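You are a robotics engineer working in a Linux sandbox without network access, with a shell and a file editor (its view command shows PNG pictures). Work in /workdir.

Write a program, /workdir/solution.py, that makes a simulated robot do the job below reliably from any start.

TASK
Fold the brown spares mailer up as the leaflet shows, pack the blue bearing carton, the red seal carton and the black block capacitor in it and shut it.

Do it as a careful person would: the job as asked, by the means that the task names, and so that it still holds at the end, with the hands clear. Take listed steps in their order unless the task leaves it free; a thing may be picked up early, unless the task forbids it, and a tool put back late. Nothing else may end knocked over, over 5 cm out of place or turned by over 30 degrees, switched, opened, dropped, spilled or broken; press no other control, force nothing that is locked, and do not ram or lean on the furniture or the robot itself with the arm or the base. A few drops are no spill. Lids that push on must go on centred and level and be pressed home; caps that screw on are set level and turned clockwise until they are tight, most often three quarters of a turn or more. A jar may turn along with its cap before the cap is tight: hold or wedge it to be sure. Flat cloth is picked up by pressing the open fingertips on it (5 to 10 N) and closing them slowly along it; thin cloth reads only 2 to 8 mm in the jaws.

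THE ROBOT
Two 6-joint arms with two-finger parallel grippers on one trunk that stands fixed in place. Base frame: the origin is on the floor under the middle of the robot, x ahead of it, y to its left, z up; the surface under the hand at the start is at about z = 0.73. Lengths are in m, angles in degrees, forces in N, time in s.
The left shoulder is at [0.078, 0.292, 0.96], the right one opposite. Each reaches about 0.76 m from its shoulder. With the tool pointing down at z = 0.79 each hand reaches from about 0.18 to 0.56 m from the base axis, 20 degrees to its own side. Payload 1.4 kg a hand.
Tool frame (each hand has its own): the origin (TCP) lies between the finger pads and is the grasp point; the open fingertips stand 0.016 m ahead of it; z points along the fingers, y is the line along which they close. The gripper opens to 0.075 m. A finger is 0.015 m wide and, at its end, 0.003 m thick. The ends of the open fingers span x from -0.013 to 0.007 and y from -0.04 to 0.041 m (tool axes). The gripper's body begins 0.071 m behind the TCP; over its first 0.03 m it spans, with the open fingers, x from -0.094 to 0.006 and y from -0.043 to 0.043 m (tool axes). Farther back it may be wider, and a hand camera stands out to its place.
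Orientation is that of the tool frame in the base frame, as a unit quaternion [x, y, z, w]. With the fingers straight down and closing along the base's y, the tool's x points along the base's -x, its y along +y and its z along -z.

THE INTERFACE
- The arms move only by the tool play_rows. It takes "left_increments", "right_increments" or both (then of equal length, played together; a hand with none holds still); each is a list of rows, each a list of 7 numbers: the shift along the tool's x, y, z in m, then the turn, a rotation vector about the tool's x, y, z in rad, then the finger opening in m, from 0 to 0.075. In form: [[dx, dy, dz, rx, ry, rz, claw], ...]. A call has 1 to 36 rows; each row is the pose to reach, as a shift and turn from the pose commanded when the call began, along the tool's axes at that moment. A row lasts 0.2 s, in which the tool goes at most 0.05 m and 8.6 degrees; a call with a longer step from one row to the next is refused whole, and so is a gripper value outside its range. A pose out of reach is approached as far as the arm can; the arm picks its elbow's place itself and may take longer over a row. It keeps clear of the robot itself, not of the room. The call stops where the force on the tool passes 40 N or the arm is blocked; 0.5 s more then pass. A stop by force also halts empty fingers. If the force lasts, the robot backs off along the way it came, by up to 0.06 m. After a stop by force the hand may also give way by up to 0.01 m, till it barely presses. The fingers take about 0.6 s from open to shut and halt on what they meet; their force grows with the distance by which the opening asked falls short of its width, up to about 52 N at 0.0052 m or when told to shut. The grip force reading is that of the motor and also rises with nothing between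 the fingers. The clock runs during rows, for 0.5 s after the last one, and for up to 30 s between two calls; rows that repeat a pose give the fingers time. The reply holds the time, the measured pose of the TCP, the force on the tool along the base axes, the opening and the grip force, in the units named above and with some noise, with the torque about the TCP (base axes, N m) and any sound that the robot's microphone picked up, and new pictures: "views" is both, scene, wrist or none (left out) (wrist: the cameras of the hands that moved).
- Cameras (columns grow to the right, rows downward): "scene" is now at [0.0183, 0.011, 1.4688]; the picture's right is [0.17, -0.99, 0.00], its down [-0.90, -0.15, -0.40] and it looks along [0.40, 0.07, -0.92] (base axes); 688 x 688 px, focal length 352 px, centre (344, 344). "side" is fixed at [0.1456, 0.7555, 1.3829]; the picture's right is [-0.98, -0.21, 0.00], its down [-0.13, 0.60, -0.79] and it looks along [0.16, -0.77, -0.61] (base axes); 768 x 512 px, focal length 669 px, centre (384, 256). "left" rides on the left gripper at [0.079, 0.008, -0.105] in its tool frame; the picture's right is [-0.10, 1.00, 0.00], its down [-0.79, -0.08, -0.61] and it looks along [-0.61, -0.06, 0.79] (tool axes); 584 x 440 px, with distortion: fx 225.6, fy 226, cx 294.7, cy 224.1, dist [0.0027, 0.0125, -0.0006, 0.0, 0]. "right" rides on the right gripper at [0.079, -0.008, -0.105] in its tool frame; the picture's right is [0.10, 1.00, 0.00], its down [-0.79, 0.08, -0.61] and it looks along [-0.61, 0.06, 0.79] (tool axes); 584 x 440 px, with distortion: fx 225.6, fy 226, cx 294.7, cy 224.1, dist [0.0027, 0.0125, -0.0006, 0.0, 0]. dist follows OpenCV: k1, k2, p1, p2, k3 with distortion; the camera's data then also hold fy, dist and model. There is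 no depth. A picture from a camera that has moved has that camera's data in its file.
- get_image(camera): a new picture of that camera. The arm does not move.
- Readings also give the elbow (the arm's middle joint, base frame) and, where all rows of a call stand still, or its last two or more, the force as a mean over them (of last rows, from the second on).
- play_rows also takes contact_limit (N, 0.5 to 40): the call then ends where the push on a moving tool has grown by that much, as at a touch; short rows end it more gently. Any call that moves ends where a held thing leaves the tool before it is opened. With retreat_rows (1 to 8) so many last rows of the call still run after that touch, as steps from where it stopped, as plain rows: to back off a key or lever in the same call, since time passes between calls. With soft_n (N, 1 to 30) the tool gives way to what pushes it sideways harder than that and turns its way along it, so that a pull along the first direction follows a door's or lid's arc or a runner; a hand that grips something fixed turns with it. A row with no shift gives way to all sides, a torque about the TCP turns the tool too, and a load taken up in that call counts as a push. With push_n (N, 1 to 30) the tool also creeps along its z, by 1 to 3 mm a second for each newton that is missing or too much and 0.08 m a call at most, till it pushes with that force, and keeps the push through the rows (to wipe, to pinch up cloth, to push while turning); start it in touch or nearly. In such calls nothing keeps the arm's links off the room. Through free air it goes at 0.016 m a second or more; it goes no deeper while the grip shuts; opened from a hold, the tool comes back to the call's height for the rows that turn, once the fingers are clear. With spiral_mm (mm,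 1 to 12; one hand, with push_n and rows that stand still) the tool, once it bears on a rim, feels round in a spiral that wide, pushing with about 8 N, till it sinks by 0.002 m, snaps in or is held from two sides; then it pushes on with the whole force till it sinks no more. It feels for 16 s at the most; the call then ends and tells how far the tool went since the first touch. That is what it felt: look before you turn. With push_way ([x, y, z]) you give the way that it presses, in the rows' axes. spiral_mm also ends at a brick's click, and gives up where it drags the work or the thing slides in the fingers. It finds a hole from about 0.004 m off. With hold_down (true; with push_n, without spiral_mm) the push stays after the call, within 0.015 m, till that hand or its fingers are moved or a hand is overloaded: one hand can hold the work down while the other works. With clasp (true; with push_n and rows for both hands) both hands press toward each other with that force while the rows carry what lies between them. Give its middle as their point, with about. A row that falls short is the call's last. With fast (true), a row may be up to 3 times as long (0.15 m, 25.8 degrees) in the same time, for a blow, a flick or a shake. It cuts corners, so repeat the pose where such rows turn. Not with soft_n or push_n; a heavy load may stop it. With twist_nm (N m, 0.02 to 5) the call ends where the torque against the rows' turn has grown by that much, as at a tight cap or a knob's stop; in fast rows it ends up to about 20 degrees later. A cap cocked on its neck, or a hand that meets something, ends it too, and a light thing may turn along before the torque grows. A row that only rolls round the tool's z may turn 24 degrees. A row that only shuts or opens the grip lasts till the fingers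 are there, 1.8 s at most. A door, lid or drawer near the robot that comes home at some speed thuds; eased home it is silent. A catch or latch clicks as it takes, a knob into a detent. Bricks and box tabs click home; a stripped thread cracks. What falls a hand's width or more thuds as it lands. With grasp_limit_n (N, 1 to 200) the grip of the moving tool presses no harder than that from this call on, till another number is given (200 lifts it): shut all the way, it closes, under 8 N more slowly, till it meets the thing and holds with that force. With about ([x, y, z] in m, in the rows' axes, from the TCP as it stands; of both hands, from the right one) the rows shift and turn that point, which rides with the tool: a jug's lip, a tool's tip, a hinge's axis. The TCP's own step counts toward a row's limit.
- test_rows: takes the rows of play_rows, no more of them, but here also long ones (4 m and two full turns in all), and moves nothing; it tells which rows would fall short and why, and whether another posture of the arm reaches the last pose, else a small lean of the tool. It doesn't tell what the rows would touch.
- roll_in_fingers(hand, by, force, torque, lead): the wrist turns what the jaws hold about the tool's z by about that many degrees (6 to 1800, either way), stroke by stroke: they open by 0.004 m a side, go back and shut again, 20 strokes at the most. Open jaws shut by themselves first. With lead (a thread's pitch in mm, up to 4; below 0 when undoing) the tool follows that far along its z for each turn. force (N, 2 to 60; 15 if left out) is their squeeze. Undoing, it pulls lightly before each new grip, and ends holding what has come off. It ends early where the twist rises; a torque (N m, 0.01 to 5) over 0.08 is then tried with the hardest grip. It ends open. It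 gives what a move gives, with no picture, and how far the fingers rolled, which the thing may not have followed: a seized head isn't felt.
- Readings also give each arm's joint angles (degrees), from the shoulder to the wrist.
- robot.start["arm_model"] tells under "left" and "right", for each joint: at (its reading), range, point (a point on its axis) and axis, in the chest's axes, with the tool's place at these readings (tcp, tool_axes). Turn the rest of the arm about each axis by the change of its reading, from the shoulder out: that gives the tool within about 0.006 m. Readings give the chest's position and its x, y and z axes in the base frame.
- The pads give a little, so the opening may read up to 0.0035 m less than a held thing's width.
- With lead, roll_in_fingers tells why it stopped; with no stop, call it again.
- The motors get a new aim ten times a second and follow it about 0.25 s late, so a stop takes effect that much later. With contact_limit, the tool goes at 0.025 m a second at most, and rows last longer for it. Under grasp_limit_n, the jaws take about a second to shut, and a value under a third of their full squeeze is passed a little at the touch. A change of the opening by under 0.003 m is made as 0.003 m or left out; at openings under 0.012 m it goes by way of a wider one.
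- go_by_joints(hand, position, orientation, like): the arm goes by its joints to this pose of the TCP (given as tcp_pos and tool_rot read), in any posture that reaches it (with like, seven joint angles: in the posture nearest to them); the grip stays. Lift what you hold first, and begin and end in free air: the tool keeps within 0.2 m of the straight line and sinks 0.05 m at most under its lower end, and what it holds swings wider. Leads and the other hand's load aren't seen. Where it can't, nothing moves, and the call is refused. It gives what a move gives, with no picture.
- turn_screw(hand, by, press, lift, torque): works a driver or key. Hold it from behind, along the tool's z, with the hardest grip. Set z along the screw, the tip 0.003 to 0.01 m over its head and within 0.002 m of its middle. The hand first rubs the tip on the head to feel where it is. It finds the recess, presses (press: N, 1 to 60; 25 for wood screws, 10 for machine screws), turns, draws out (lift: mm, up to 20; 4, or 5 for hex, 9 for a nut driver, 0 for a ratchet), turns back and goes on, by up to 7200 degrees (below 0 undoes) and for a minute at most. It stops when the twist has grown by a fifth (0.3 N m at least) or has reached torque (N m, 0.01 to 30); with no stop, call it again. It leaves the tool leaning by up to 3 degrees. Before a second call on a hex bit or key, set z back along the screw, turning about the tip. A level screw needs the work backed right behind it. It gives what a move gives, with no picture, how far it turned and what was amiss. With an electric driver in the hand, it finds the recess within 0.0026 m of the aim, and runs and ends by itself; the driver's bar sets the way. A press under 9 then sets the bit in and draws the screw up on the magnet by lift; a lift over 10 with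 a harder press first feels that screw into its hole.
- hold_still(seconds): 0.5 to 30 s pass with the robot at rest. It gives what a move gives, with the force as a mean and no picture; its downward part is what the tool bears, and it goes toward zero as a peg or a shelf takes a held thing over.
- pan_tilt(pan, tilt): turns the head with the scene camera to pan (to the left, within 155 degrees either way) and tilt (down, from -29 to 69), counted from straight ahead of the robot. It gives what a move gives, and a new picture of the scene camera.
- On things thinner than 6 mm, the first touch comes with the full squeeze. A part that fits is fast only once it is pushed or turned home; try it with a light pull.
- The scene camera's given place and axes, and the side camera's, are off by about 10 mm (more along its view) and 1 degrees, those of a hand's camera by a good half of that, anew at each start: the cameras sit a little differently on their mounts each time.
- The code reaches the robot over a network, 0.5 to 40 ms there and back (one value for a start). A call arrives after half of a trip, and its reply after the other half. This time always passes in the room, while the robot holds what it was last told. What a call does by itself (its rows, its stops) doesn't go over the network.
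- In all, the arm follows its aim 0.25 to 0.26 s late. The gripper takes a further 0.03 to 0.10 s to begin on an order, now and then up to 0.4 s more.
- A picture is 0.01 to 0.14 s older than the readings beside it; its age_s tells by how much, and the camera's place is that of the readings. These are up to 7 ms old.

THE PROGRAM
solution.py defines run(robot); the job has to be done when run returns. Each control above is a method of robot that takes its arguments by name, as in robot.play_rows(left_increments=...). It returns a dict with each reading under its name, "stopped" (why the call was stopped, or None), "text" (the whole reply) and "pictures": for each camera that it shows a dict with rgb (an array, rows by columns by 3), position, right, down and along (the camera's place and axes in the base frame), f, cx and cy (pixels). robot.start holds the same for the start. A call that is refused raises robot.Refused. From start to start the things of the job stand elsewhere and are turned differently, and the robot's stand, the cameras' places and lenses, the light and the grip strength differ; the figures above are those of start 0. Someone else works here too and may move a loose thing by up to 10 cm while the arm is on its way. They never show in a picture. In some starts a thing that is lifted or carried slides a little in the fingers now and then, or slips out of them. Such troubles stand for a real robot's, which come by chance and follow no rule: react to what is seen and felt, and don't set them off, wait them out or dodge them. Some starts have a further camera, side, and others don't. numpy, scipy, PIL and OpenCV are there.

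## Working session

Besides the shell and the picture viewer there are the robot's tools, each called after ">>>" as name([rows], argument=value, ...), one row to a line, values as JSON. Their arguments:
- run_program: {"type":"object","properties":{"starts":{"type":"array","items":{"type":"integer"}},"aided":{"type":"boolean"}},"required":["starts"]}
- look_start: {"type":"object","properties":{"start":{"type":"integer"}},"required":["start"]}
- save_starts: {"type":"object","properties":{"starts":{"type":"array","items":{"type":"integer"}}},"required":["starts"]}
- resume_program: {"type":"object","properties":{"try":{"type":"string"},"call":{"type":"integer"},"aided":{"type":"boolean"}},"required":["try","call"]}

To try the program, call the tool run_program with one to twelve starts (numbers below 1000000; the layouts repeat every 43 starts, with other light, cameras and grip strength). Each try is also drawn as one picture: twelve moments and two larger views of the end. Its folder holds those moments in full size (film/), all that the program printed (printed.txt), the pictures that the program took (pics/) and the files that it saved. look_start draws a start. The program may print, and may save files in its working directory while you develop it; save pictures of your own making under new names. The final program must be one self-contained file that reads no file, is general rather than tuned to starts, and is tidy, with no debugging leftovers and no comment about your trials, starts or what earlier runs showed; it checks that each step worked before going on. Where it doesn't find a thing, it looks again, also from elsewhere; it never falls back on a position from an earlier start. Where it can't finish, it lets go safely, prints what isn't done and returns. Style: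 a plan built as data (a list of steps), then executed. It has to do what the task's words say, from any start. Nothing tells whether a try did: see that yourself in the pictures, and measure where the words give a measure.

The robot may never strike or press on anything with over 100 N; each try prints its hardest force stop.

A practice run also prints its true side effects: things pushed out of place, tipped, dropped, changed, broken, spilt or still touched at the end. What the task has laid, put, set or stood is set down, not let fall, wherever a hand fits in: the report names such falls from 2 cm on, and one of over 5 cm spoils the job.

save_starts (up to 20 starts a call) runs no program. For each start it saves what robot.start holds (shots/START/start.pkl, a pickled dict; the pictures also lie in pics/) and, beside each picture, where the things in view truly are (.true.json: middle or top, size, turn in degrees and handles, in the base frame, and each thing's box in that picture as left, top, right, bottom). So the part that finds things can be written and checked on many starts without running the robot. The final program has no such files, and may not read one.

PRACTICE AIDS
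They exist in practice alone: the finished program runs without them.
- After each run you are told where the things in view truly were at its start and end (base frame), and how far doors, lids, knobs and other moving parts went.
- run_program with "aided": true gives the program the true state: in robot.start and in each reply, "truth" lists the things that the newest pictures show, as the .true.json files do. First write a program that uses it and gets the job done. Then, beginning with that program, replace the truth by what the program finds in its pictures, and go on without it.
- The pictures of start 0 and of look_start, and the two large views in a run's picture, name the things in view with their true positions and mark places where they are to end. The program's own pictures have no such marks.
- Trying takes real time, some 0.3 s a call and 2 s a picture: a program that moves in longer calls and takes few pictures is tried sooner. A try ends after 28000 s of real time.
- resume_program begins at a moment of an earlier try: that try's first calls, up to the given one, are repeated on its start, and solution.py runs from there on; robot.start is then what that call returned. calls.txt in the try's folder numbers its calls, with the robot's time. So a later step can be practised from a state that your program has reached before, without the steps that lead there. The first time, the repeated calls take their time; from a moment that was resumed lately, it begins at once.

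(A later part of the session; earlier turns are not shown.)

```bash
cd /workdir; ls; ls src dev tools; wc -l src/*; cat build.sh; cat src/f_job.py
```

```text
build.sh
dev
pics
runs
shots
solution.py
src
start0
tools
dev:
e1.py
e10.py
e11.py
e12.py
e13.py
e14.py
e15.py
e16.py
e17.py
e18.py
e19.py
e2.py
e20.py
e21.py
e22.py
e23.py
e24.py
e25.py
e26.py
e27.py
e28.py
e29.py
e3.py
e30.py
e31.py
e32.py
e33.py
e34.py
e4.py
e5.py
e6.py
e7.py
e8.py
e9.py
hook.py
kin.py
lib0.py
st.py
x.py

src:
a_geom.py
b_model.py
c_vision.py
d_find.py
e_arms.py
f_job.py
g_fold.py
h_plan.py

tools:
ed.py
fingers.py
formed.py
geo.py
off.py
parts.py
pry.py
search.py
sheet.py
sim.py
survey_eval.py
tr.py
vz.py
  264 src/a_geom.py
   82 src/b_model.py
  199 src/c_vision.py
  194 src/d_find.py
  192 src/e_arms.py
  352 src/f_job.py
  561 src/g_fold.py
   63 src/h_plan.py
 1907 total
#!/bin/bash
# build.sh            -> final solution.py
# build.sh dev [file] -> solution.py with the dev hook and an optional settings file
cd /workdir
python - "$@" <<'P'
import sys,glob
s='\n\n'.join(open(f).read().rstrip()+'\n' for f in sorted(glob.glob('src/*.py')))
if len(sys.argv)>1:
    s+=open('dev/hook.py').read()
    for a in sys.argv[2:]: s+='\n'+(open(a).read() if a.endswith('.py') else a)+'\n'
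compile(s,'solution.py','exec'); open('solution.py','w').write(s)
P
# ---------------------------------------------------------------- the job

WORK, SWING = on_bench(385, 0, -90), on_bench(310, 0, -90)
MIDDLE = np.array([0, 55.0, 0])
DOWN = axes(-UP, np.array([-1.0, 0, 0]))
OPEN, SLACK, HARD, GENTLE = 75, 24, 200, 9
PACK_TILT, GRIP_TILTS = 30, (30, 15, 0, 38, 45, -15, -30, 52, -40)
OPEN_BOX = {"front": 90, "back": 90, **{(name, side): 90 for name in ("front ear", "back ear", "outer", "top", "inner") for side in SIDES}}
LOOKOUTS = (((270, 330, 970), 0.55), ((250, 130, 985), 0.5), ((420, 250, 985), 0.38))
TOUCHES = [(side * x, y) for side in SIDES for x, y in ((193, 0), (125, 0), (55, 0), (60, -83), (60, 83), (55, 170), (45, 240))]
CALIBRATION_POSES = (((150, -40, 150), 0, (0, 0, 0)), ((170, 0, 130), 0, (0, 0, 90)), ((100, -50, 100), 0, (30, 0, 90)),
                     ((130, 40, 110), 0, (52, 25, 0)), ((200, 0, 80), 0, (52, 0, 0)), ((130, 14, 100), 38, (0, 0, 0)),
                     ((70, 50, 130), 0, (70, 0, 90)), ((110, -70, 100), 0, (32, 0, 60)))


def ready(side):
    return placed((270, -270 * side, 930), DOWN)


def aside(side):
    return placed((270, -330 * side, 970), DOWN)


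def raised(T, height):
    return shift(z=height) @ T


def walls(frame, angles):
    return [(PANELS[name].solid, frame @ T, 22) for name, T in unfold(angles).items()
            if apply(T, PANELS[name].solid.corners)[:, 2].max() > 10]


def apart(A, B):
    """The distance and the angle between two poses."""
    return norm((A - B)[:3, 3]), norm(turn_of(inv(A) @ B))


class Bench:
    """What is where on the bench, and how to get the blank and the parts into place."""

    def __init__(self, robot):
        self.arms = Arms(robot)
        self.frame, self.angles = WORK, dict.fromkeys(PANELS, 0.0)
        self.places, self.holds = {}, {}
        self.attempt = 0
        self.plan = whole_bench(5)
        self.top = self.clear = np.zeros(self.plan.shape, bool)

    def at(self, side, point, R, force=None, offset=TIP):
        """A tool pose given in the mailer's frame, pushing with a force."""
        T = self.frame @ placed(point, R, offset)
        return T if force is None else loaded(side, T, self.frame[:3, :3] @ force, offset)

    def go(self, side, *waypoints, **options):
        return self.arms.move({side: waypoints}, **options)

    def settle(self, side, T, opening):
        """Goes to a pose in free air and makes up for what the joints' friction leaves."""
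        self.go(side, (T, opening), dwell=1)
        for _ in range(2):
            miss = (T - self.arms.tool(side))[:3, 3]
            if 1.5 < norm(miss) < 12:
                self.go(side, shift(*miss) @ self.arms.aim(side), dwell=1)

    def both(self, path, **options):
        return self.arms.move({side: path(side) for side in SIDES}, **options)

    def close(self, side, limit=HARD):
        """Shuts the fingers till they rest, and returns their opening."""
        for _ in range(5):
            self.go(side, 0, grasp_limit_n=limit, may_stop=True)
            if self.arms.squeeze(side) > 0.5 * min(limit, 30) or self.arms.opening(side) < 1:
                break
        return self.arms.opening(side)

    def press(self, side, force):
        """Bears down with a force, going by what is felt."""
        for _ in range(3):
            missing = force - self.arms.force(side)[2]
            if abs(missing) > 2.5:
                self.go(side, loaded(side, self.arms.aim(side), -missing * UP), dwell=1, may_stop=True)

    def views(self, cameras=(SCENE, *SIDES)):
        return [self.arms.view(camera) for camera in cameras]

    def free(self, side, T, opening, things=()):
        """Whether an arm can take a pose without touching the robot's beam or the things."""
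        if spare(side, T) < 5:
            return False
        points = np.vstack([apply(P, solid.points) for solid, P in arm_solids(side, T, opening)])
        return BEAM.gap(np.eye(4), points) > 15 and all(solid.gap(P, points) > gap for solid, P, gap in things)

    def withdraw(self, side):
        """A hand lets go and backs away."""
        T = self.arms.tool(side)
        self.holds.pop(side, None)
        self.go(side, (T, self.arms.opening(side)), may_stop=True)
        if self.arms.squeeze(side) > 3 or self.arms.opening(side) < 15:
            self.go(side, min(self.arms.opening(side) + 38, OPEN), grasp_limit_n=HARD, may_stop=True)
        if T[2, 3] < BENCH + 170:
            self.go(side, raised(T @ shift(z=-80), 30), speed=100, may_stop=True)
        self.go(side, ready(side), may_stop=True)

    def recover(self):
        for side in SIDES:
            if side not in self.holds:
                self.withdraw(side)

    def let_go(self):
        for side in SIDES:
            self.withdraw(side)

    # ---- looking round

    def find_blank(self):
        self.both(lambda side: [(aside(side), OPEN)], grasp_limit_n=HARD)
        for pan, tilt in ((0, 58), (-20, 55), (20, 55), (0, 45)):
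            self.arms.call("pan_tilt", pan=pan, tilt=tilt)
            self.arms.hues.clear()
            frame = find_blank(self.arms.view(SCENE))
            if frame is not None:
                self.frame = frame
                return
        raise Failed("the blank is not to be seen")

    def calibrate(self):
        """Looks at the blank from many postures, to learn where hands and cameras really are."""
        calibration = self.arms.calibration
        views = self.views()
        for (x, y, z), tilt, lean in CALIBRATION_POSES:
            self.both(lambda side: [WORK @ placed((side * x, y, z), rx(tilt) @ leaning(side, *lean))], dwell=2)
            views += self.views(SIDES)
        self.both(lambda side: [aside(side)], dwell=2)
        views += self.views([SCENE])
        before, after = find_blank(views[0]), find_blank(views[-1])
        expect(before is not None and after is not None, "the blank is not to be seen")
        expect(max(apart(before, after)) < 3, "the blank was moved")
        calibration.frames.append(after)
        earlier = list(calibration.sightings)
        for search in (40, 0):
            calibration.sightings = list(earlier)
            for view in views:
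                view.pose = calibration.camera(view.camera, view.given, view.reading)
                seen_from, fit = sight_blank(view, calibration.frames[-1], search * (view.camera != SCENE))
                if fit.share > 0.45 and fit.support > 25:
                    calibration.add(view, seen_from, fit.covariance)
            misses = calibration.solve()[len(earlier):]
        self.frame = calibration.frames[-1]
        for camera in CAMERAS:
            self.arms.hues[camera] = measure_hues([view for view in views if view.camera == camera], self.frame)
        expect((misses < 2.5).sum() >= 14, "the pictures of the blank do not agree")

    def find_parts(self, parts):
        """Finds parts anywhere on the bench, from other postures if need be.  Returns the views."""
        found, taken = dict.fromkeys(parts, (0, None)), []
        for (x, y, z), enough in LOOKOUTS:
            self.both(lambda side: [placed((x, -y * side, z), DOWN)], dwell=2)
            views = self.views()
            taken += views
            found.update({part: max(best, part.search(views), key=lambda pair: pair[0]) for part, best in found.items() if best[0] < enough})
            missing = [part for part, (score, _) in found.items() if score < enough]
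            if not missing:
                self.places.update({part: place for part, (_, place) in found.items()})
                return taken
        raise Failed(f"the {missing[0].name} is not to be seen")

    def survey(self):
        """Finds the parts and maps the bench top."""
        plan, views = self.plan, self.find_parts(PARTS)
        bare = np.any([(view.benchness(colours) > 0.75) & shown for view in views
                       for colours, shown in [view.plan(plan.grid)]], axis=0)
        bare = cv2.medianBlur(bare.astype(np.uint8), 3)
        _, labels, stats, _ = cv2.connectedComponentsWithStats(cv2.morphologyEx(bare, cv2.MORPH_OPEN, np.ones((3, 3))))
        points = plan.grid[(labels > 0) & (stats[labels, cv2.CC_STAT_AREA] * plan.step ** 2 > 2e4)][:, :2]
        expect(len(points), "the bench is not to be seen")
        ours = plan.mask(footprint(self.frame) + [part.footprint(T) for part, T in self.places.items()], 15)
        self.top = plan.mask([points[ConvexHull(points).vertices]])
        self.clear = self.top & (ours | (bare > 0))

    def span(self):
        """From where to where the bench is clear straight ahead of the robot."""
        ahead, xs = np.abs(self.plan.y[0]) < 140, self.plan.x[:, 0]
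        edge = xs[(self.top[:, ahead].mean(1) > 0.5).argmax()]
        return edge, xs[((self.clear[:, ahead].mean(1) < 0.65) & (xs > edge + 300) | (xs == xs[-1])).argmax()]

    # ---- the parts

    def obstacles(self, but=None):
        """The bodies that stand on the bench, each with its pose and the gap to keep from it."""
        return [(part.solid, T, 7) for part, T in self.places.items() if part is not but] + walls(self.frame, self.angles)

    def grips(self, part, place, any_way=False):
        """The ways in which the part's hand can take it, as a pose in the part's frame and a width, the easiest
        first.  To be packed, it must be taken squarely across its first size with the hand at the packing tilt."""
        side, things = part.side, self.obstacles(part) + ([] if any_way else walls(WORK, OPEN_BOX))
        for askew, tilt in product((0, 12, -12), GRIP_TILTS) if any_way else [(0, PACK_TILT)]:
            grips = [(placed((0, 0, 2.5 + 6.5 * abs(sind(tilt))), rz(yaw + askew) @ rx(tilt) @ leaning(side)), part.size[yaw // 90 % 2])
                     for yaw in range(0, 360, 90 if any_way else part.period)]
            for grip, width in sorted(grips, key=lambda pair: apart(ready(side), place @ pair[0])[1]):
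                above = raised(place @ grip, 70)
                way = [place @ grip, above] + [between(above, ready(side), share) for share in (0.3, 0.6)]
                if all(self.free(side, T, width + SLACK, things) for T in way):
                    yield grip, width

    def handy(self, part, place):
        return next(self.grips(part, place), None) is not None

    def take(self, part, any_way=False):
        """Picks a part up, looking for it from just above or, where glare hides it, from afar.  Returns the grip."""
        side, confirmed = part.side, False
        for _ in range(4):
            place = self.places[part]
            grip, width = next(self.grips(part, place, any_way), (None, 0))
            expect(width, f"the {part.name} lies where the hand cannot take it")
            self.go(side, (raised(place @ grip, 70), width + SLACK), dwell=2)
            seen = part.sight(*self.views([side]), place)
            if seen is None and confirmed:
                break
            if seen is None:
                self.go(side, ready(side))
                self.find_parts([part])
                confirmed = apart(place, self.places[part])[0] < 10
                continue
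            turned = wrap(yaw_of(seen) - yaw_of(place), part.period)
            self.places[part] = on_bench(*seen[:2, 3], yaw_of(place) + turned)
            if apart(place, seen)[0] < 15 and abs(turned) < 12:
                break
        else:
            raise Failed(f"the {part.name} is not where it was seen")
        T = self.places[part] @ grip
        self.settle(side, raised(T, 32), width + SLACK)
        down = self.go(side, raised(self.arms.aim(side), -32), speed=25, contact_limit=6, may_stop=True)
        if not (down or self.arms.tool(side)[2, 3] < T[2, 3] + 4) or not -4 < self.close(side, GENTLE) - width < 4 + 3 * any_way:
            self.go(side, width + SLACK)
            self.go(side, raised(T, 70))
            raise Failed(f"the hand missed the {part.name}")
        return grip

    def carry(self, part, *waypoints, **options):
        opening = self.arms.opening(part.side)
        done = self.go(part.side, *waypoints, may_stop=True, laden=True, **options)
        expect(done and self.arms.opening(part.side) > opening - 7, f"the {part.name} slipped out")

    def room(self, part):
        """Where on the bench a part is out of the way of all that happens to the blank."""
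        plan, frames = self.plan, self.drag_path() + [on_bench(x, 0, -90) for x in (310, 350, 385)]
        swept = [shape for frame in frames for shape in footprint(frame)] + [np.array(oblong(345, 445, -320, 320))]
        return ~plan.mask(swept, 50) & (-part.side * plan.y > 205) & (np.hypot(plan.x - 60, plan.y + 300 * part.side) < 560)

    def ways_aside(self, part, grip):
        """Places where a part is in nobody's way and handy for packing, the best first, each with the way there."""
        side, plan, start = part.side, self.plan, self.places[part]
        others = plan.mask([other.footprint(T) for other, T in self.places.items() if other is not part])
        crowding = np.maximum(60 - plan.distance(~self.clear), 0) * 2 + np.maximum(80 - plan.distance(others), 0) * 2
        cost = (np.hypot(plan.x - start[0, 3], plan.y - start[1, 3]) * 0.1 + crowding + 2 * plan.distance(self.room(part))
                + np.maximum(np.abs(np.hypot(plan.x - 60, plan.y + 300 * side) - 410) - 110, 0))

        def takeable(place):
            """The other parts that can be taken while this one lies at a place: squarely, if their turn has been."""
            self.places[part] = place
            parts = {other for other, T in self.places.items() if other is not part
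                     and next(self.grips(other, T, any_way=PARTS.index(other) > PARTS.index(part)), None)}
            self.places[part] = start
            return parts

        before = takeable(shift(x=-1000))
        for i, turned in product(np.argsort(cost, axis=None)[:900:6], (0, 45, -45, 90, -90)):
            x, y = plan.x.flat[i], plan.y.flat[i]
            place = on_bench(x, y, atan2d(y + 300 * side, x - 60) - atan2d(*-grip[1::-1, 0]) + turned)
            way = [raised(between(start, place, share) @ grip, 35) for share in np.linspace(0, 1, 5)]
            if (self.free(side, place @ grip, OPEN, self.obstacles(part)) and self.handy(part, place)
                    and all(self.free(side, T, OPEN) for T in way[:0:-1]) and takeable(place) >= before):
                yield place, way

    def move_aside(self, part):
        """Puts a part where it is in nobody's way and handy for packing, unless it lies so already."""
        side = part.side
        if self.plan.read(self.plan.distance(self.room(part)), self.places[part][:3, 3]) < 12 and self.handy(part, self.places[part]):
            return
        grip = self.take(part, any_way=True)
        place, way = next(self.ways_aside(part, grip), (self.places[part], []))
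        self.carry(part, *way, raised(place @ grip, 10), speed=120)
        self.places[part] = place
        self.go(side, place @ grip, speed=25, contact_limit=4, may_stop=True)
        self.go(side, self.arms.opening(side) + SLACK)
        self.go(side, raised(place @ grip, 70), ready(side))
        expect(way, f"there is no room for the {part.name}")

    # ---- squaring the blank

    def goal(self):
        return on_bench(np.clip(self.span()[0] + 75, 365, 410), 0, -90)

    def drag_path(self):
        """Poses of the blank on its way to where it is folded, short of what stands behind it."""
        start, goal = (T @ shift(*MIDDLE) for T in (self.frame, self.goal()))
        distance, angle = apart(start, goal)
        path = [between(start, goal, share) @ shift(*-MIDDLE) for share in np.linspace(0, 1, 2 + int(max(distance / 25, angle / 9)))]
        limit = max(self.span()[1] - 15, *(np.vstack(footprint(T))[:, 0].max() for T in (path[0], path[-1])))
        return [shift(x=min(0, limit - np.vstack(footprint(T))[:, 0].max())) @ T for T in path]

    def drag_ways(self, side, path):
        """For each place where a hand may press on the blank, its poses for as far as it can follow the path."""
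        things, inland = self.obstacles(), self.plan.distance(~self.top)
        for point in TOUCHES:
            way = (placed(p, WORK[:3, :3] @ rx(np.interp(p[0], (350, 620), (0, 35))) @ leaning(side, 20))
                   for p in (apply(T, (*point, CARD)) for T in path))
            yield list(takewhile(lambda T: self.plan.read(inland, apply(T, TIP)) > 10 and self.free(side, T, 0, things), way))

    def best_drag(self, path):
        """The ways of both hands that get the blank farthest along its path."""
        def abreast(poses):
            return poses[0][1, 3] - poses[1][1, 3] > 130

        pairs = (list(takewhile(abreast, zip(*ways))) for ways in product(*(self.drag_ways(side, path) for side in SIDES)))
        best = max(pairs, key=lambda pair: len(pair) and len(pair) - abs(apart(*pair[0])[0] - 270) / 150)
        expect(len(best) > 1, "the hands cannot drag the blank")
        return dict(zip(SIDES, zip(*best)))

    def drag(self, ways):
        """Both hands press on the blank and take it along, correcting their lag and their push at each waypoint."""
        def onward(side, a, b):
            A, B = ways[side][a], ways[side][b]
            catch_up = shift(*np.clip(0.7 * (A - self.arms.tool(side))[:2, 3], -12, 12))
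            return [loaded(side, catch_up @ B @ inv(A) @ self.arms.aim(side), 0.8 * (self.arms.force(side)[2] - 8) * UP)]

        self.both(lambda side: [(raised(ways[side][0], 60), 0), raised(ways[side][0], 10)])
        self.both(lambda side: [ways[side][0]], speed=30)
        stops = [0, 0, *range(len(ways[LEFT])), -1, -1]
        for a, b in zip(stops, stops[1:]):
            if not self.both(lambda side: onward(side, a, b), speed=80, may_stop=True):
                break
        self.both(lambda side: [self.arms.tool(side), raised(self.arms.tool(side), 60)], speed=80)

    def find_flat(self):
        """Finds the flat blank anew."""
        views = self.views()
        frame = find_blank(views[0])
        expect(frame is not None, "the blank is not to be seen")
        fit = EdgeFit(views, lambda v: (frame @ nudge((v[0], v[1], 0, 0, 0, v[2])), self.angles), (10, 10, 3), (8, 5, 4, 4))
        self.frame = fit.frame

    def square_blank(self):
        """Drags the blank with the fingertips to the middle of the bench, its lid away from the robot."""
        for slack in (1, 1, 1, 1, 1.25, 1.5, 1.75, 2):
            self.both(lambda side: [aside(side)], dwell=1)
            self.find_flat()
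            distance, angle = apart(self.frame, self.goal())
            if distance < 12 * slack and angle < 4 * slack:
                return
            self.drag(self.best_drag(self.drag_path()))
        raise Failed("the blank does not stay where it is dragged")
```

```bash
cd /workdir; cat src/d_find.py src/e_arms.py src/h_plan.py
```

```text
# ---------------------------------------------------------------- finding things on the bench

class Plan:
    """A level grid over the bench: rows go along x, columns along y."""

    def __init__(self, xs, ys, step, height=0.0):
        self.step, self.origin = step, np.array([xs[0], ys[0]])
        self.x, self.y = np.meshgrid(np.arange(*xs, step), np.arange(*ys, step), indexing="ij")
        self.grid, self.shape = np.stack([self.x, self.y, np.full(self.x.shape, BENCH + height)], -1), self.x.shape

    def cells(self, points):
        return (np.asarray(points)[..., :2] - self.origin) / self.step

    def mask(self, polygons, grown=0):
        mask = np.zeros(self.shape, np.uint8)
        for polygon in polygons:
            cv2.fillConvexPoly(mask, np.round(self.cells(polygon)[:, ::-1] * 16).astype(np.int32), 1, shift=4)
        return self.distance(mask) <= grown

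    def distance(self, mask):
        return np.minimum(cv2.distanceTransform((mask == 0).astype(np.uint8), cv2.DIST_L2, 5), 1e4) * self.step

    def read(self, image, points):
        cells = np.clip(np.round(self.cells(points)).astype(int), 0, np.array(self.shape) - 1)
        return image[cells[..., 0], cells[..., 1]]

    def match(self, thing, ground, shown, polygons, ring):
        """How much the inside of a shape looks like the thing and a ring round it like the ground."""
        half = (np.abs(np.vstack(polygons)[:, :2]).max() + ring) // self.step + 1
        stamp = Plan(*[(-half * self.step, (half + 0.5) * self.step)] * 2, self.step)
        inside = stamp.mask(polygons)

        def mean(like, kernel):
            kernel = (kernel / kernel.sum()).astype(np.float32)
            total, weight = (cv2.filter2D(image.astype(np.float32), -1, kernel, borderType=cv2.BORDER_CONSTANT)
                             for image in (like * shown, shown))
            return total / np.maximum(weight, 0.75)

        return mean(thing, inside) + mean(ground, stamp.mask(polygons, ring) & ~inside) - 1

    def best(self, thing, ground, shown, shape_at, yaws, ring, allowed=True):
        """The score and pose of the best match of a shape that may be turned by any of the yaws."""
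        found = []
        for yaw in yaws:
            scores = np.where(allowed, self.match(thing, ground, shown, shape_at(yaw), ring), -1)
            found.append((scores.max(), on_bench(self.x.flat[scores.argmax()], self.y.flat[scores.argmax()], yaw)))
        return max(found, key=lambda pair: pair[0])


def whole_bench(step, height=0.0):
    return Plan((40, 860), (-620, 640), step, height)


def footprint(frame):
    return [apply(frame, np.pad(panel.outline, ((0, 0), (0, 1)))) for panel in PANELS.values()]


def shadow(solid, T, view, height=0):
    """The outline that a body has for a camera, in a plane at a height over the bench."""
    eye, corners = view.pose[:3, 3], apply(T, solid.corners)
    flat = (eye + (corners - eye) * ((BENCH + height - eye[2]) / (corners[:, 2:] - eye[2])))[:, :2]
    return flat[ConvexHull(flat).vertices]


def greenest(hues):
    """The middle of the greenest cluster of hues, which is the bench's."""
    return np.median(hues[np.abs(hues[:, 0] - np.percentile(hues[:, 0], 18)) < 0.09], axis=0)


def guess_hues(view):
    """The hues of bench and card, roughly, before it is known where the blank lies."""
    colours, shown = view.plan(Plan((330, 600), (-320, 450), 6).grid)
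    bench = greenest(hue(colours[shown] if shown.sum() > 50 else colours.reshape(-1, 3)))
    return bench, bench + (0.35, 0.16)


def measure_hues(views, frame):
    """The hues of bench and card in views of a flat blank whose place is known."""
    plan = Plan(*[(c - 300, c + 300) for c in frame[:2, 3]], 6)
    outside = plan.distance(plan.mask(footprint(frame)))
    inside = plan.distance(outside > 0) > 10
    looks = [view.plan(plan.grid) for view in views]
    around, card = (np.vstack([hue(colours[shown & where]) for colours, shown in looks])
                    for where in ((outside > 15) & (outside < 70), inside))
    return greenest(around), np.median(card, axis=0)


def find_blank(view):
    """Where the flat blank lies, or None."""
    plan = whole_bench(5, CARD)
    colours, shown = view.plan(plan.grid)
    like = view.cardness(colours)
    _, frame = plan.best(like, 1 - like, shown, lambda yaw: footprint(pose(rz(yaw))), range(-180, 180, 5), 25)
    camera, fit = sight_blank(view, frame)
    if fit.share < 0.4 or fit.support < 30:
        return None
    return on_bench(*fit.frame[:2, 3], yaw_of(fit.frame))


def follow(view, frame, angles):
    """Where the mailer is by its silhouette, if that is clearly not where it was."""
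    plan = whole_bench(5)
    colours, shown = view.plan(plan.grid)
    like = view.cardness(colours)

    def best(near, radius, turns):
        def shapes(yaw):
            return [shadow(PANELS[name].solid, on_bench(*near[:2, 3], yaw) @ P, view) - near[:2, 3] for name, P in unfold(angles).items()]

        within = np.hypot(plan.x - near[0, 3], plan.y - near[1, 3]) <= radius
        return plan.best(like, 1 - like, shown, shapes, yaw_of(near) + np.array(turns), 20, within)

    score, seen = best(best(frame, 150, range(-48, 49, 8))[1], 25, range(-8, 9, 2))
    return seen if score > max(best(frame, 8, (-3, 0, 3))[0] + 0.06, 0.6) else frame


def sight_blank(view, frame, search=0):
    """The camera pose from which a flat blank at `frame` would look as it does in the view."""
    camera, outline = view.pose, Outline(view, frame, {})
    if search and len(outline.owner):
        moves = np.mgrid[-search:search + 1:4, -search:search + 1:4].reshape(2, -1).T
        inside, outside = (view.cardness(view.colours(outline.pixels + way * outline.normals + moves[:, None])) for way in (-6, 6))
        right, down = np.degrees(moves[(inside - outside).mean(1).argmax()] / view.focal) * 0.8
        camera = camera @ nudge((0, 0, 0, down, -right, 0))
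    fit = EdgeFit([view], lambda v: (view.pose @ inv(camera @ nudge(v)) @ frame, {}), (12, 12, 12, 3, 3, 3),
                  (20, 16, 12, 8, 5, 4, 3) if search else (8, 5, 4, 3, 3))
    return camera @ nudge(fit.v), fit


class Part:
    """One of the things to pack: its size (it is held across the first), where it goes into the box and where it
    comes to lie there, clear of the lid's wings."""

    def __init__(self, name, side, size, slots, lean, likeness):
        self.name, self.side, self.size, self.slots, self.lean, self.likeness = name, side, size, slots, lean, likeness
        self.solid = Solid(block((-size[0] / 2, size[0] / 2), (-size[1] / 2, size[1] / 2), (0, size[2])))
        self.period = 90 if size[0] == size[1] else 180

    def footprint(self, frame):
        return apply(frame, self.solid.corners[[0, 2, 6, 4]])

    def match(self, view, plan, around, yaws, allowed, gleam=0.3):
        """`gleam` tells how much a pale colour counts, as a top has that mirrors the light."""
        colours, shown = view.plan(plan.grid)
        hues, bench, card = np.moveaxis(hue(colours) - view.bench, -1, 0), view.benchness(colours), view.cardness(colours)
        like = np.maximum(self.likeness(*hues), gleam * greyness(*hues, 0.3) * (1 - np.maximum(bench, card)))
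        ground = np.maximum(bench, 0.7 * np.maximum(card, 1 - like)) - 0.7 * like
        return plan.best(like, ground, shown, lambda yaw: [shadow(self.solid, around @ pose(rz(yaw)), view, self.size[2]) - around[:2, 3]],
                         yaws, 9, allowed)

    def find_near(self, view, frame, radius, step, gleam=0.3):
        """The score and pose of the part within a radius of where it is thought to be."""
        x, y = frame[:2, 3]
        half = radius + 60
        plan = Plan((x - half, x + half), (y - half, y + half), step, self.size[2])
        near = np.hypot(plan.x - x, plan.y - y) <= radius
        return self.match(view, plan, on_bench(x, y, 0), np.arange(0, self.period, 2.5 * step), near, gleam)

    def sight(self, view, frame):
        """The pose of the part in a view from near by, or None.  If it was moved, it must be known by its colour."""
        (stayed, here), (moved, there) = self.find_near(view, frame, 24, 3, 0.8), self.find_near(view, frame, 130, 4)
        score, seen = self.find_near(view, there if moved > max(stayed + 0.1, 0.4) else here, 6, 1, 0.8)
        return seen if score > 0.2 else None

    def find(self, view):
        """The score and pose of the part anywhere within its hand's reach."""
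        plan = whole_bench(4, self.size[2] / 2)
        within = norm((plan.grid - shoulder(self.side))[..., :2], axis=-1) < 730
        _, frame = self.match(view, plan, on_bench(*view.pose[:2, 3], 0), range(0, self.period, 30), within)
        return self.find_near(view, frame, 14, 2)

    def search(self, views):
        """The score and pose of the part, where the views have their say on each other's best guesses."""
        guesses = [self.find(view)[1] for view in views]
        checks = [[self.find_near(view, guess, 14, 2) for view in views] for guess in guesses]
        return max(max(checks, key=lambda check: sum(max(score, 0) ** 2 for score, _ in check)), key=lambda pair: pair[0])


def greyness(red, blue, within=0.09):
    return rise(-np.hypot(red - 0.15, blue + 0.17), -within - 0.08, -within)


def blueness(red, blue):
    return rise(-blue, 0.25, 0.38)


def redness(red, blue):
    return rise(red, 0.25, 0.4) * rise(0.1 * red - blue, 0, 0.1)


BLUE = Part("blue bearing carton", LEFT, (44, 44, 17), (-42, -42), 7, blueness)
RED = Part("red seal carton", LEFT, (38, 38, 20), (8, 8), 0, redness)
BLACK = Part("black block capacitor", RIGHT, (32, 48, 19), (53, 41), -10, greyness)
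PARTS = (BLUE, RED, BLACK)
# ---------------------------------------------------------------- the robot

SCENE = 0
CAMERAS = {SCENE: "scene", **HAND}
SAG = np.array([0, 0.07, 0.04, 0.4, 0, 0])


class Failed(Exception):
    """A step did not come out as it should."""


def expect(condition, complaint):
    if not condition:
        raise Failed(complaint)


def sag(side, q):
    """How far the joints give under the arm's weight beyond what their motors read."""
    T, places, ways = arm_at(side, q)
    centres = np.array([places[1:3].mean(0), places[2:4].mean(0), places[3], places[4], apply(T, (-35, 0, -100))])
    masses = np.array([1.5, 1.2, 0.5, 0.5, 1.0]) * (np.array([1, 2, 2, 3, 5]) >= np.arange(6)[:, None])
    levers = masses @ centres - masses.sum(1, keepdims=True) * places
    return SAG * -9.8e-3 * np.cross(ways, levers)[:, 2]


class Calibration:
    """Learns from pictures of the flat blank how the joints and the cameras really sit."""

    def __init__(self):
        self.joints = {side: np.zeros(6) for side in SIDES}
        self.mounts = {camera: np.zeros(6) for camera in CAMERAS}
        self.frames, self.sightings = [], []

    def true_tool(self, side, reading):
        q = joints_for(side, reading)[0]
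        return arm_at(side, q + self.joints[side] + sag(side, q))[0]

    def tool_to_ask(self, side, T):
        q = joints_for(side, T)[0]
        return T @ inv(arm_at(side, q)[0]) @ arm_at(side, q - self.joints[side] - sag(side, q))[0]

    def camera(self, camera, given, reading):
        if camera != SCENE:
            given = self.true_tool(camera, reading) @ inv(reading) @ given
        return given @ nudge(self.mounts[camera])

    def add(self, view, seen_from, covariance):
        """Notes from where a camera sees the blank, as it lies at the last of the frames."""
        noise = covariance + np.diag([0.4] * 3 + [0.15] * 3) ** 2
        self.sightings.append((view.camera, view.given, view.reading, len(self.frames) - 1,
                               inv(self.frames[-1]) @ seen_from, inv(np.linalg.cholesky(noise))))

    def solve(self):
        """Fits joints, mounts and frames to all sightings; returns how well these agree."""
        start = [frame.copy() for frame in self.frames]
        spread = np.array([3] * 12 + [12, 12, 12, 1.5, 1.5, 1.5] + [8, 8, 8, 1, 1, 1] * 2 + [100] * 3 * len(start))

        def misses(v):
            self.joints = dict(zip(SIDES, v[:12].reshape(2, 6)))
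            self.mounts = dict(zip((SCENE, *SIDES), v[12:30].reshape(3, 6)))
            self.frames = [frame @ nudge((x, y, 0, 0, 0, yaw)) for frame, (x, y, yaw) in zip(start, v[30:].reshape(-1, 3))]
            return np.concatenate([v / spread] + [scale @ nudge_of(inv(self.camera(*taken)) @ self.frames[number] @ seen)
                                                  for *taken, number, seen, scale in self.sightings])

        def weigh(miss, part):
            sizes = (miss[len(spread):].reshape(-1, 6) ** 2).mean(1)
            return np.r_[np.ones(len(spread)), np.repeat(1 / (1 + part * sizes / 4), 6)]

        v = np.r_[[*self.joints.values(), *(self.mounts[c] for c in (SCENE, *SIDES))]].ravel()
        v = np.r_[v, np.zeros(3 * len(start))]
        for _ in range(3):
            v = gauss_newton(misses, v, weigh)[0]
        return np.sqrt((misses(v)[len(spread):].reshape(-1, 6) ** 2).mean(1))


class Arms:
    """Moves and reads the robot in corrected poses.  A waypoint is a pose, an opening or a pair of both."""

    def __init__(self, robot):
        self.robot, self.reply = robot, robot.start
        self.calibration, self.hues = Calibration(), {}
        self.asked = {side: self.reading(side) for side in SIDES}
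        self.claw = {side: min(self.opening(side), 75) for side in SIDES}
        self.clicks = 0

    def call(self, name, **arguments):
        try:
            self.reply = getattr(self.robot, name)(**arguments)
        except self.robot.Refused as refusal:
            raise Failed(f"the robot refused a move ({refusal})")
        self.clicks += "click" in str(self.reply.get("heard", ""))

    def reading(self, side):
        return pose(Rotation.from_quat(self.reply[HAND[side] + "_tool_rot"]).as_matrix(),
                    np.multiply(self.reply[HAND[side] + "_tcp_pos"], 1000))

    def tool(self, side):
        return self.calibration.true_tool(side, self.reading(side))

    def aim(self, side):
        return self.calibration.true_tool(side, self.asked[side])

    def opening(self, side):
        return self.reply[HAND[side] + "_opening"] * 1000

    def squeeze(self, side):
        return self.reply[HAND[side] + "_finger_force"]

    def force(self, side):
        return np.array(self.reply[HAND[side] + "_force"])

    def completed(self, side, waypoint, T, opening):
        """The pose and the opening to ask for at a waypoint, which keeps what it does not tell."""
        if np.isscalar(waypoint):
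            return T, waypoint
        if isinstance(waypoint, tuple):
            waypoint, opening = waypoint
        return self.calibration.tool_to_ask(side, waypoint), opening

    def rows(self, paths, speed, spin):
        """The waypoints of the hands cut into rows that keep in step, and for each row its waypoint's number."""
        last = {side: (self.asked[side], self.claw[side]) for side in paths}
        rows, numbers = {side: [] for side in paths}, []
        for i in range(max(map(len, paths.values()))):
            ends = {side: self.completed(side, path[min(i, len(path) - 1)], *last[side]) for side, path in paths.items()}
            legs = [nudge_of(inv(last[side][0]) @ ends[side][0]) for side in paths]
            count = int(np.ceil(max(max(norm(leg[:3]) / speed, norm(leg[3:]) / spin, 0.1) for leg in legs) / 0.2))
            for side in paths:
                (A, a), (B, b) = last[side], ends[side]
                rows[side] += [(between(A, B, k / count), a + (b - a) * k / count) for k in range(1, count + 1)]
            last, numbers = ends, numbers + [i] * count
        return rows, numbers

    def anchor(self, side, T):
        """Tells the robot anew which pose a hand is asked to hold; rows count from there."""
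        try:
            self.call("go_by_joints", hand=HAND[side], position=(T[:3, 3] / 1000).tolist(),
                      orientation=Rotation.from_matrix(T[:3, :3]).as_quat().tolist(), like=self.reply[HAND[side] + "_joint angles"])
        except Failed:
            T = self.reading(side)
        self.asked[side] = self.reading(side) if self.reply["stopped"] else T

    def play(self, rows, **options):
        """Plays rows of poses and openings.  Returns the number of the row in which they were stopped and why, or None."""
        for first in range(0, len(rows[min(rows)]), 36):
            increments = {}
            for side, steps in rows.items():
                back = inv(self.asked[side])
                increments[HAND[side] + "_increments"] = [
                    [*map(float, nudge_of(back @ T) * np.repeat([1e-3, np.pi / 180], 3)), float(np.clip(claw, 0, 75)) / 1000]
                    for T, claw in steps[first:first + 36]]
            self.call("play_rows", **increments, **options)
            why = self.reply["stopped"]
            row = re.search(r"row (\d+)", why or "")
            count = min(first + (int(row[1]) if row else 36), len(steps))
            for side, steps in rows.items():
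                self.asked[side], self.claw[side] = steps[count - 1]
            if why:
                for side in sorted(SIDES, key=lambda side: side not in rows):
                    self.anchor(side, self.reading(side) if side in rows else self.asked[side])
                return count - 1, why
            for side in [side for side in rows if any(key.startswith(HAND[side]) and "out of reach" in key for key in self.reply)]:
                pushing = norm(self.force(side)) > 6 and spare(side, self.asked[side]) > 3
                self.anchor(side, self.asked[side] if pushing else self.reading(side))
        return None

    def move(self, paths, speed=150, spin=35, dwell=0, may_stop=False, laden=False, **options):
        """Plays the waypoints of one hand or both, and returns whether they were played to the end.  Card that snaps
        away from the fingers stops the robot as a lost load would; only a laden hand takes that for one."""
        for _ in range(4):
            rows, numbers = self.rows(paths, speed, spin)
            stop = self.play({side: steps + steps[-1:] * dwell for side, steps in rows.items()}, **options)
            if stop is None:
                return True
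            row, why = stop
            if laden or "left the tool" not in why:
                break
            number = numbers[min(row, len(numbers) - 1)]
            paths = {side: path[min(number, len(path) - 1):] for side, path in paths.items()}
        expect(may_stop, why)
        return False

    def view(self, camera):
        view = View(self.robot.get_image(camera=CAMERAS[camera])["pictures"][CAMERAS[camera]])
        view.camera, view.reading = camera, None if camera == SCENE else self.reading(camera)
        view.pose = self.calibration.camera(camera, view.given, view.reading)
        view.blockers = [(BEAM, np.eye(4))] + [body for side in SIDES for body in
                                               arm_solids(side, self.tool(side), self.opening(side), side != camera)]
        if camera not in self.hues:
            self.hues[camera] = guess_hues(view)
        view.bench, view.card = self.hues[camera]
        return view
# ---------------------------------------------------------------- the plan

TRIES = 4
PLAN = [
    ("find the blank", Job.find_blank),
    ("learn the hands' and cameras' errors", Job.calibrate),
    ("find the parts", Job.survey),
    *((f"move the {part.name} aside", Job.move_aside, part) for part in PARTS),
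    ("square the blank", Job.square_blank),
    ("raise the front wall", Job.raise_front),
    ("hold the front wall", Job.take_front, LEFT),
    ("raise the back wall", Job.crease_back),
    ("fold the right back ear", Job.fold_back_ear, RIGHT),
    ("fold the right front ear", Job.fold_front_ear, RIGHT),
    ("change hands", Job.take_front, RIGHT),
    ("fold the left back ear", Job.fold_back_ear, LEFT),
    ("fold the left front ear", Job.fold_front_ear, LEFT),
    ("join the left ears", Job.join_ears, LEFT),
    ("roll the right side wall", Job.roll_side, RIGHT),
    ("roll the left side wall", Job.roll_side, LEFT),
    ("let the box go", Job.let_wall, LEFT),
    *((f"pack the {part.name}", Job.pack, part) for part in PARTS),
    ("hold the lid", Job.clamp_lid, LEFT),
    ("fold the tuck flap", Job.fold_tuck, RIGHT),
    ("fold the right wing", Job.fold_wing, RIGHT),
    ("let the lid go", Job.unclamp_lid, LEFT),
    ("fold the left wing", Job.fold_wing, LEFT),
    ("crease the lid", Job.crease_lid),
    ("shut the lid", Job.shut, LEFT),
]
BACK_TO = {"crease the lid": "hold the lid"}


def succeeds(job, name, action, *arguments):
    try:
        action(job, *arguments)
    except (Failed, ValueError) as failure:
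        print(f"{name}: {failure}")
        return False
    return True


def execute(job, number=0):
    """Goes through the plan, trying again where a step fails.  Returns the names of the steps not done."""
    names, failures = [step[0] for step in PLAN], Counter()
    while number < len(PLAN):
        name = names[number]
        job.attempt = failures[name]
        if succeeds(job, *PLAN[number]):
            number += 1
            continue
        failures[name] += 1
        if failures[name] == TRIES:
            succeeds(job, "let go", Job.let_go)
            break
        succeeds(job, "back off", Job.recover)
        number = names.index(BACK_TO.get(name, name))
    return names[number:]


def run(robot):
    undone = execute(Job(robot))
    print("Not done: " + "; ".join(undone) if undone else "The mailer is folded, packed and shut.")
```

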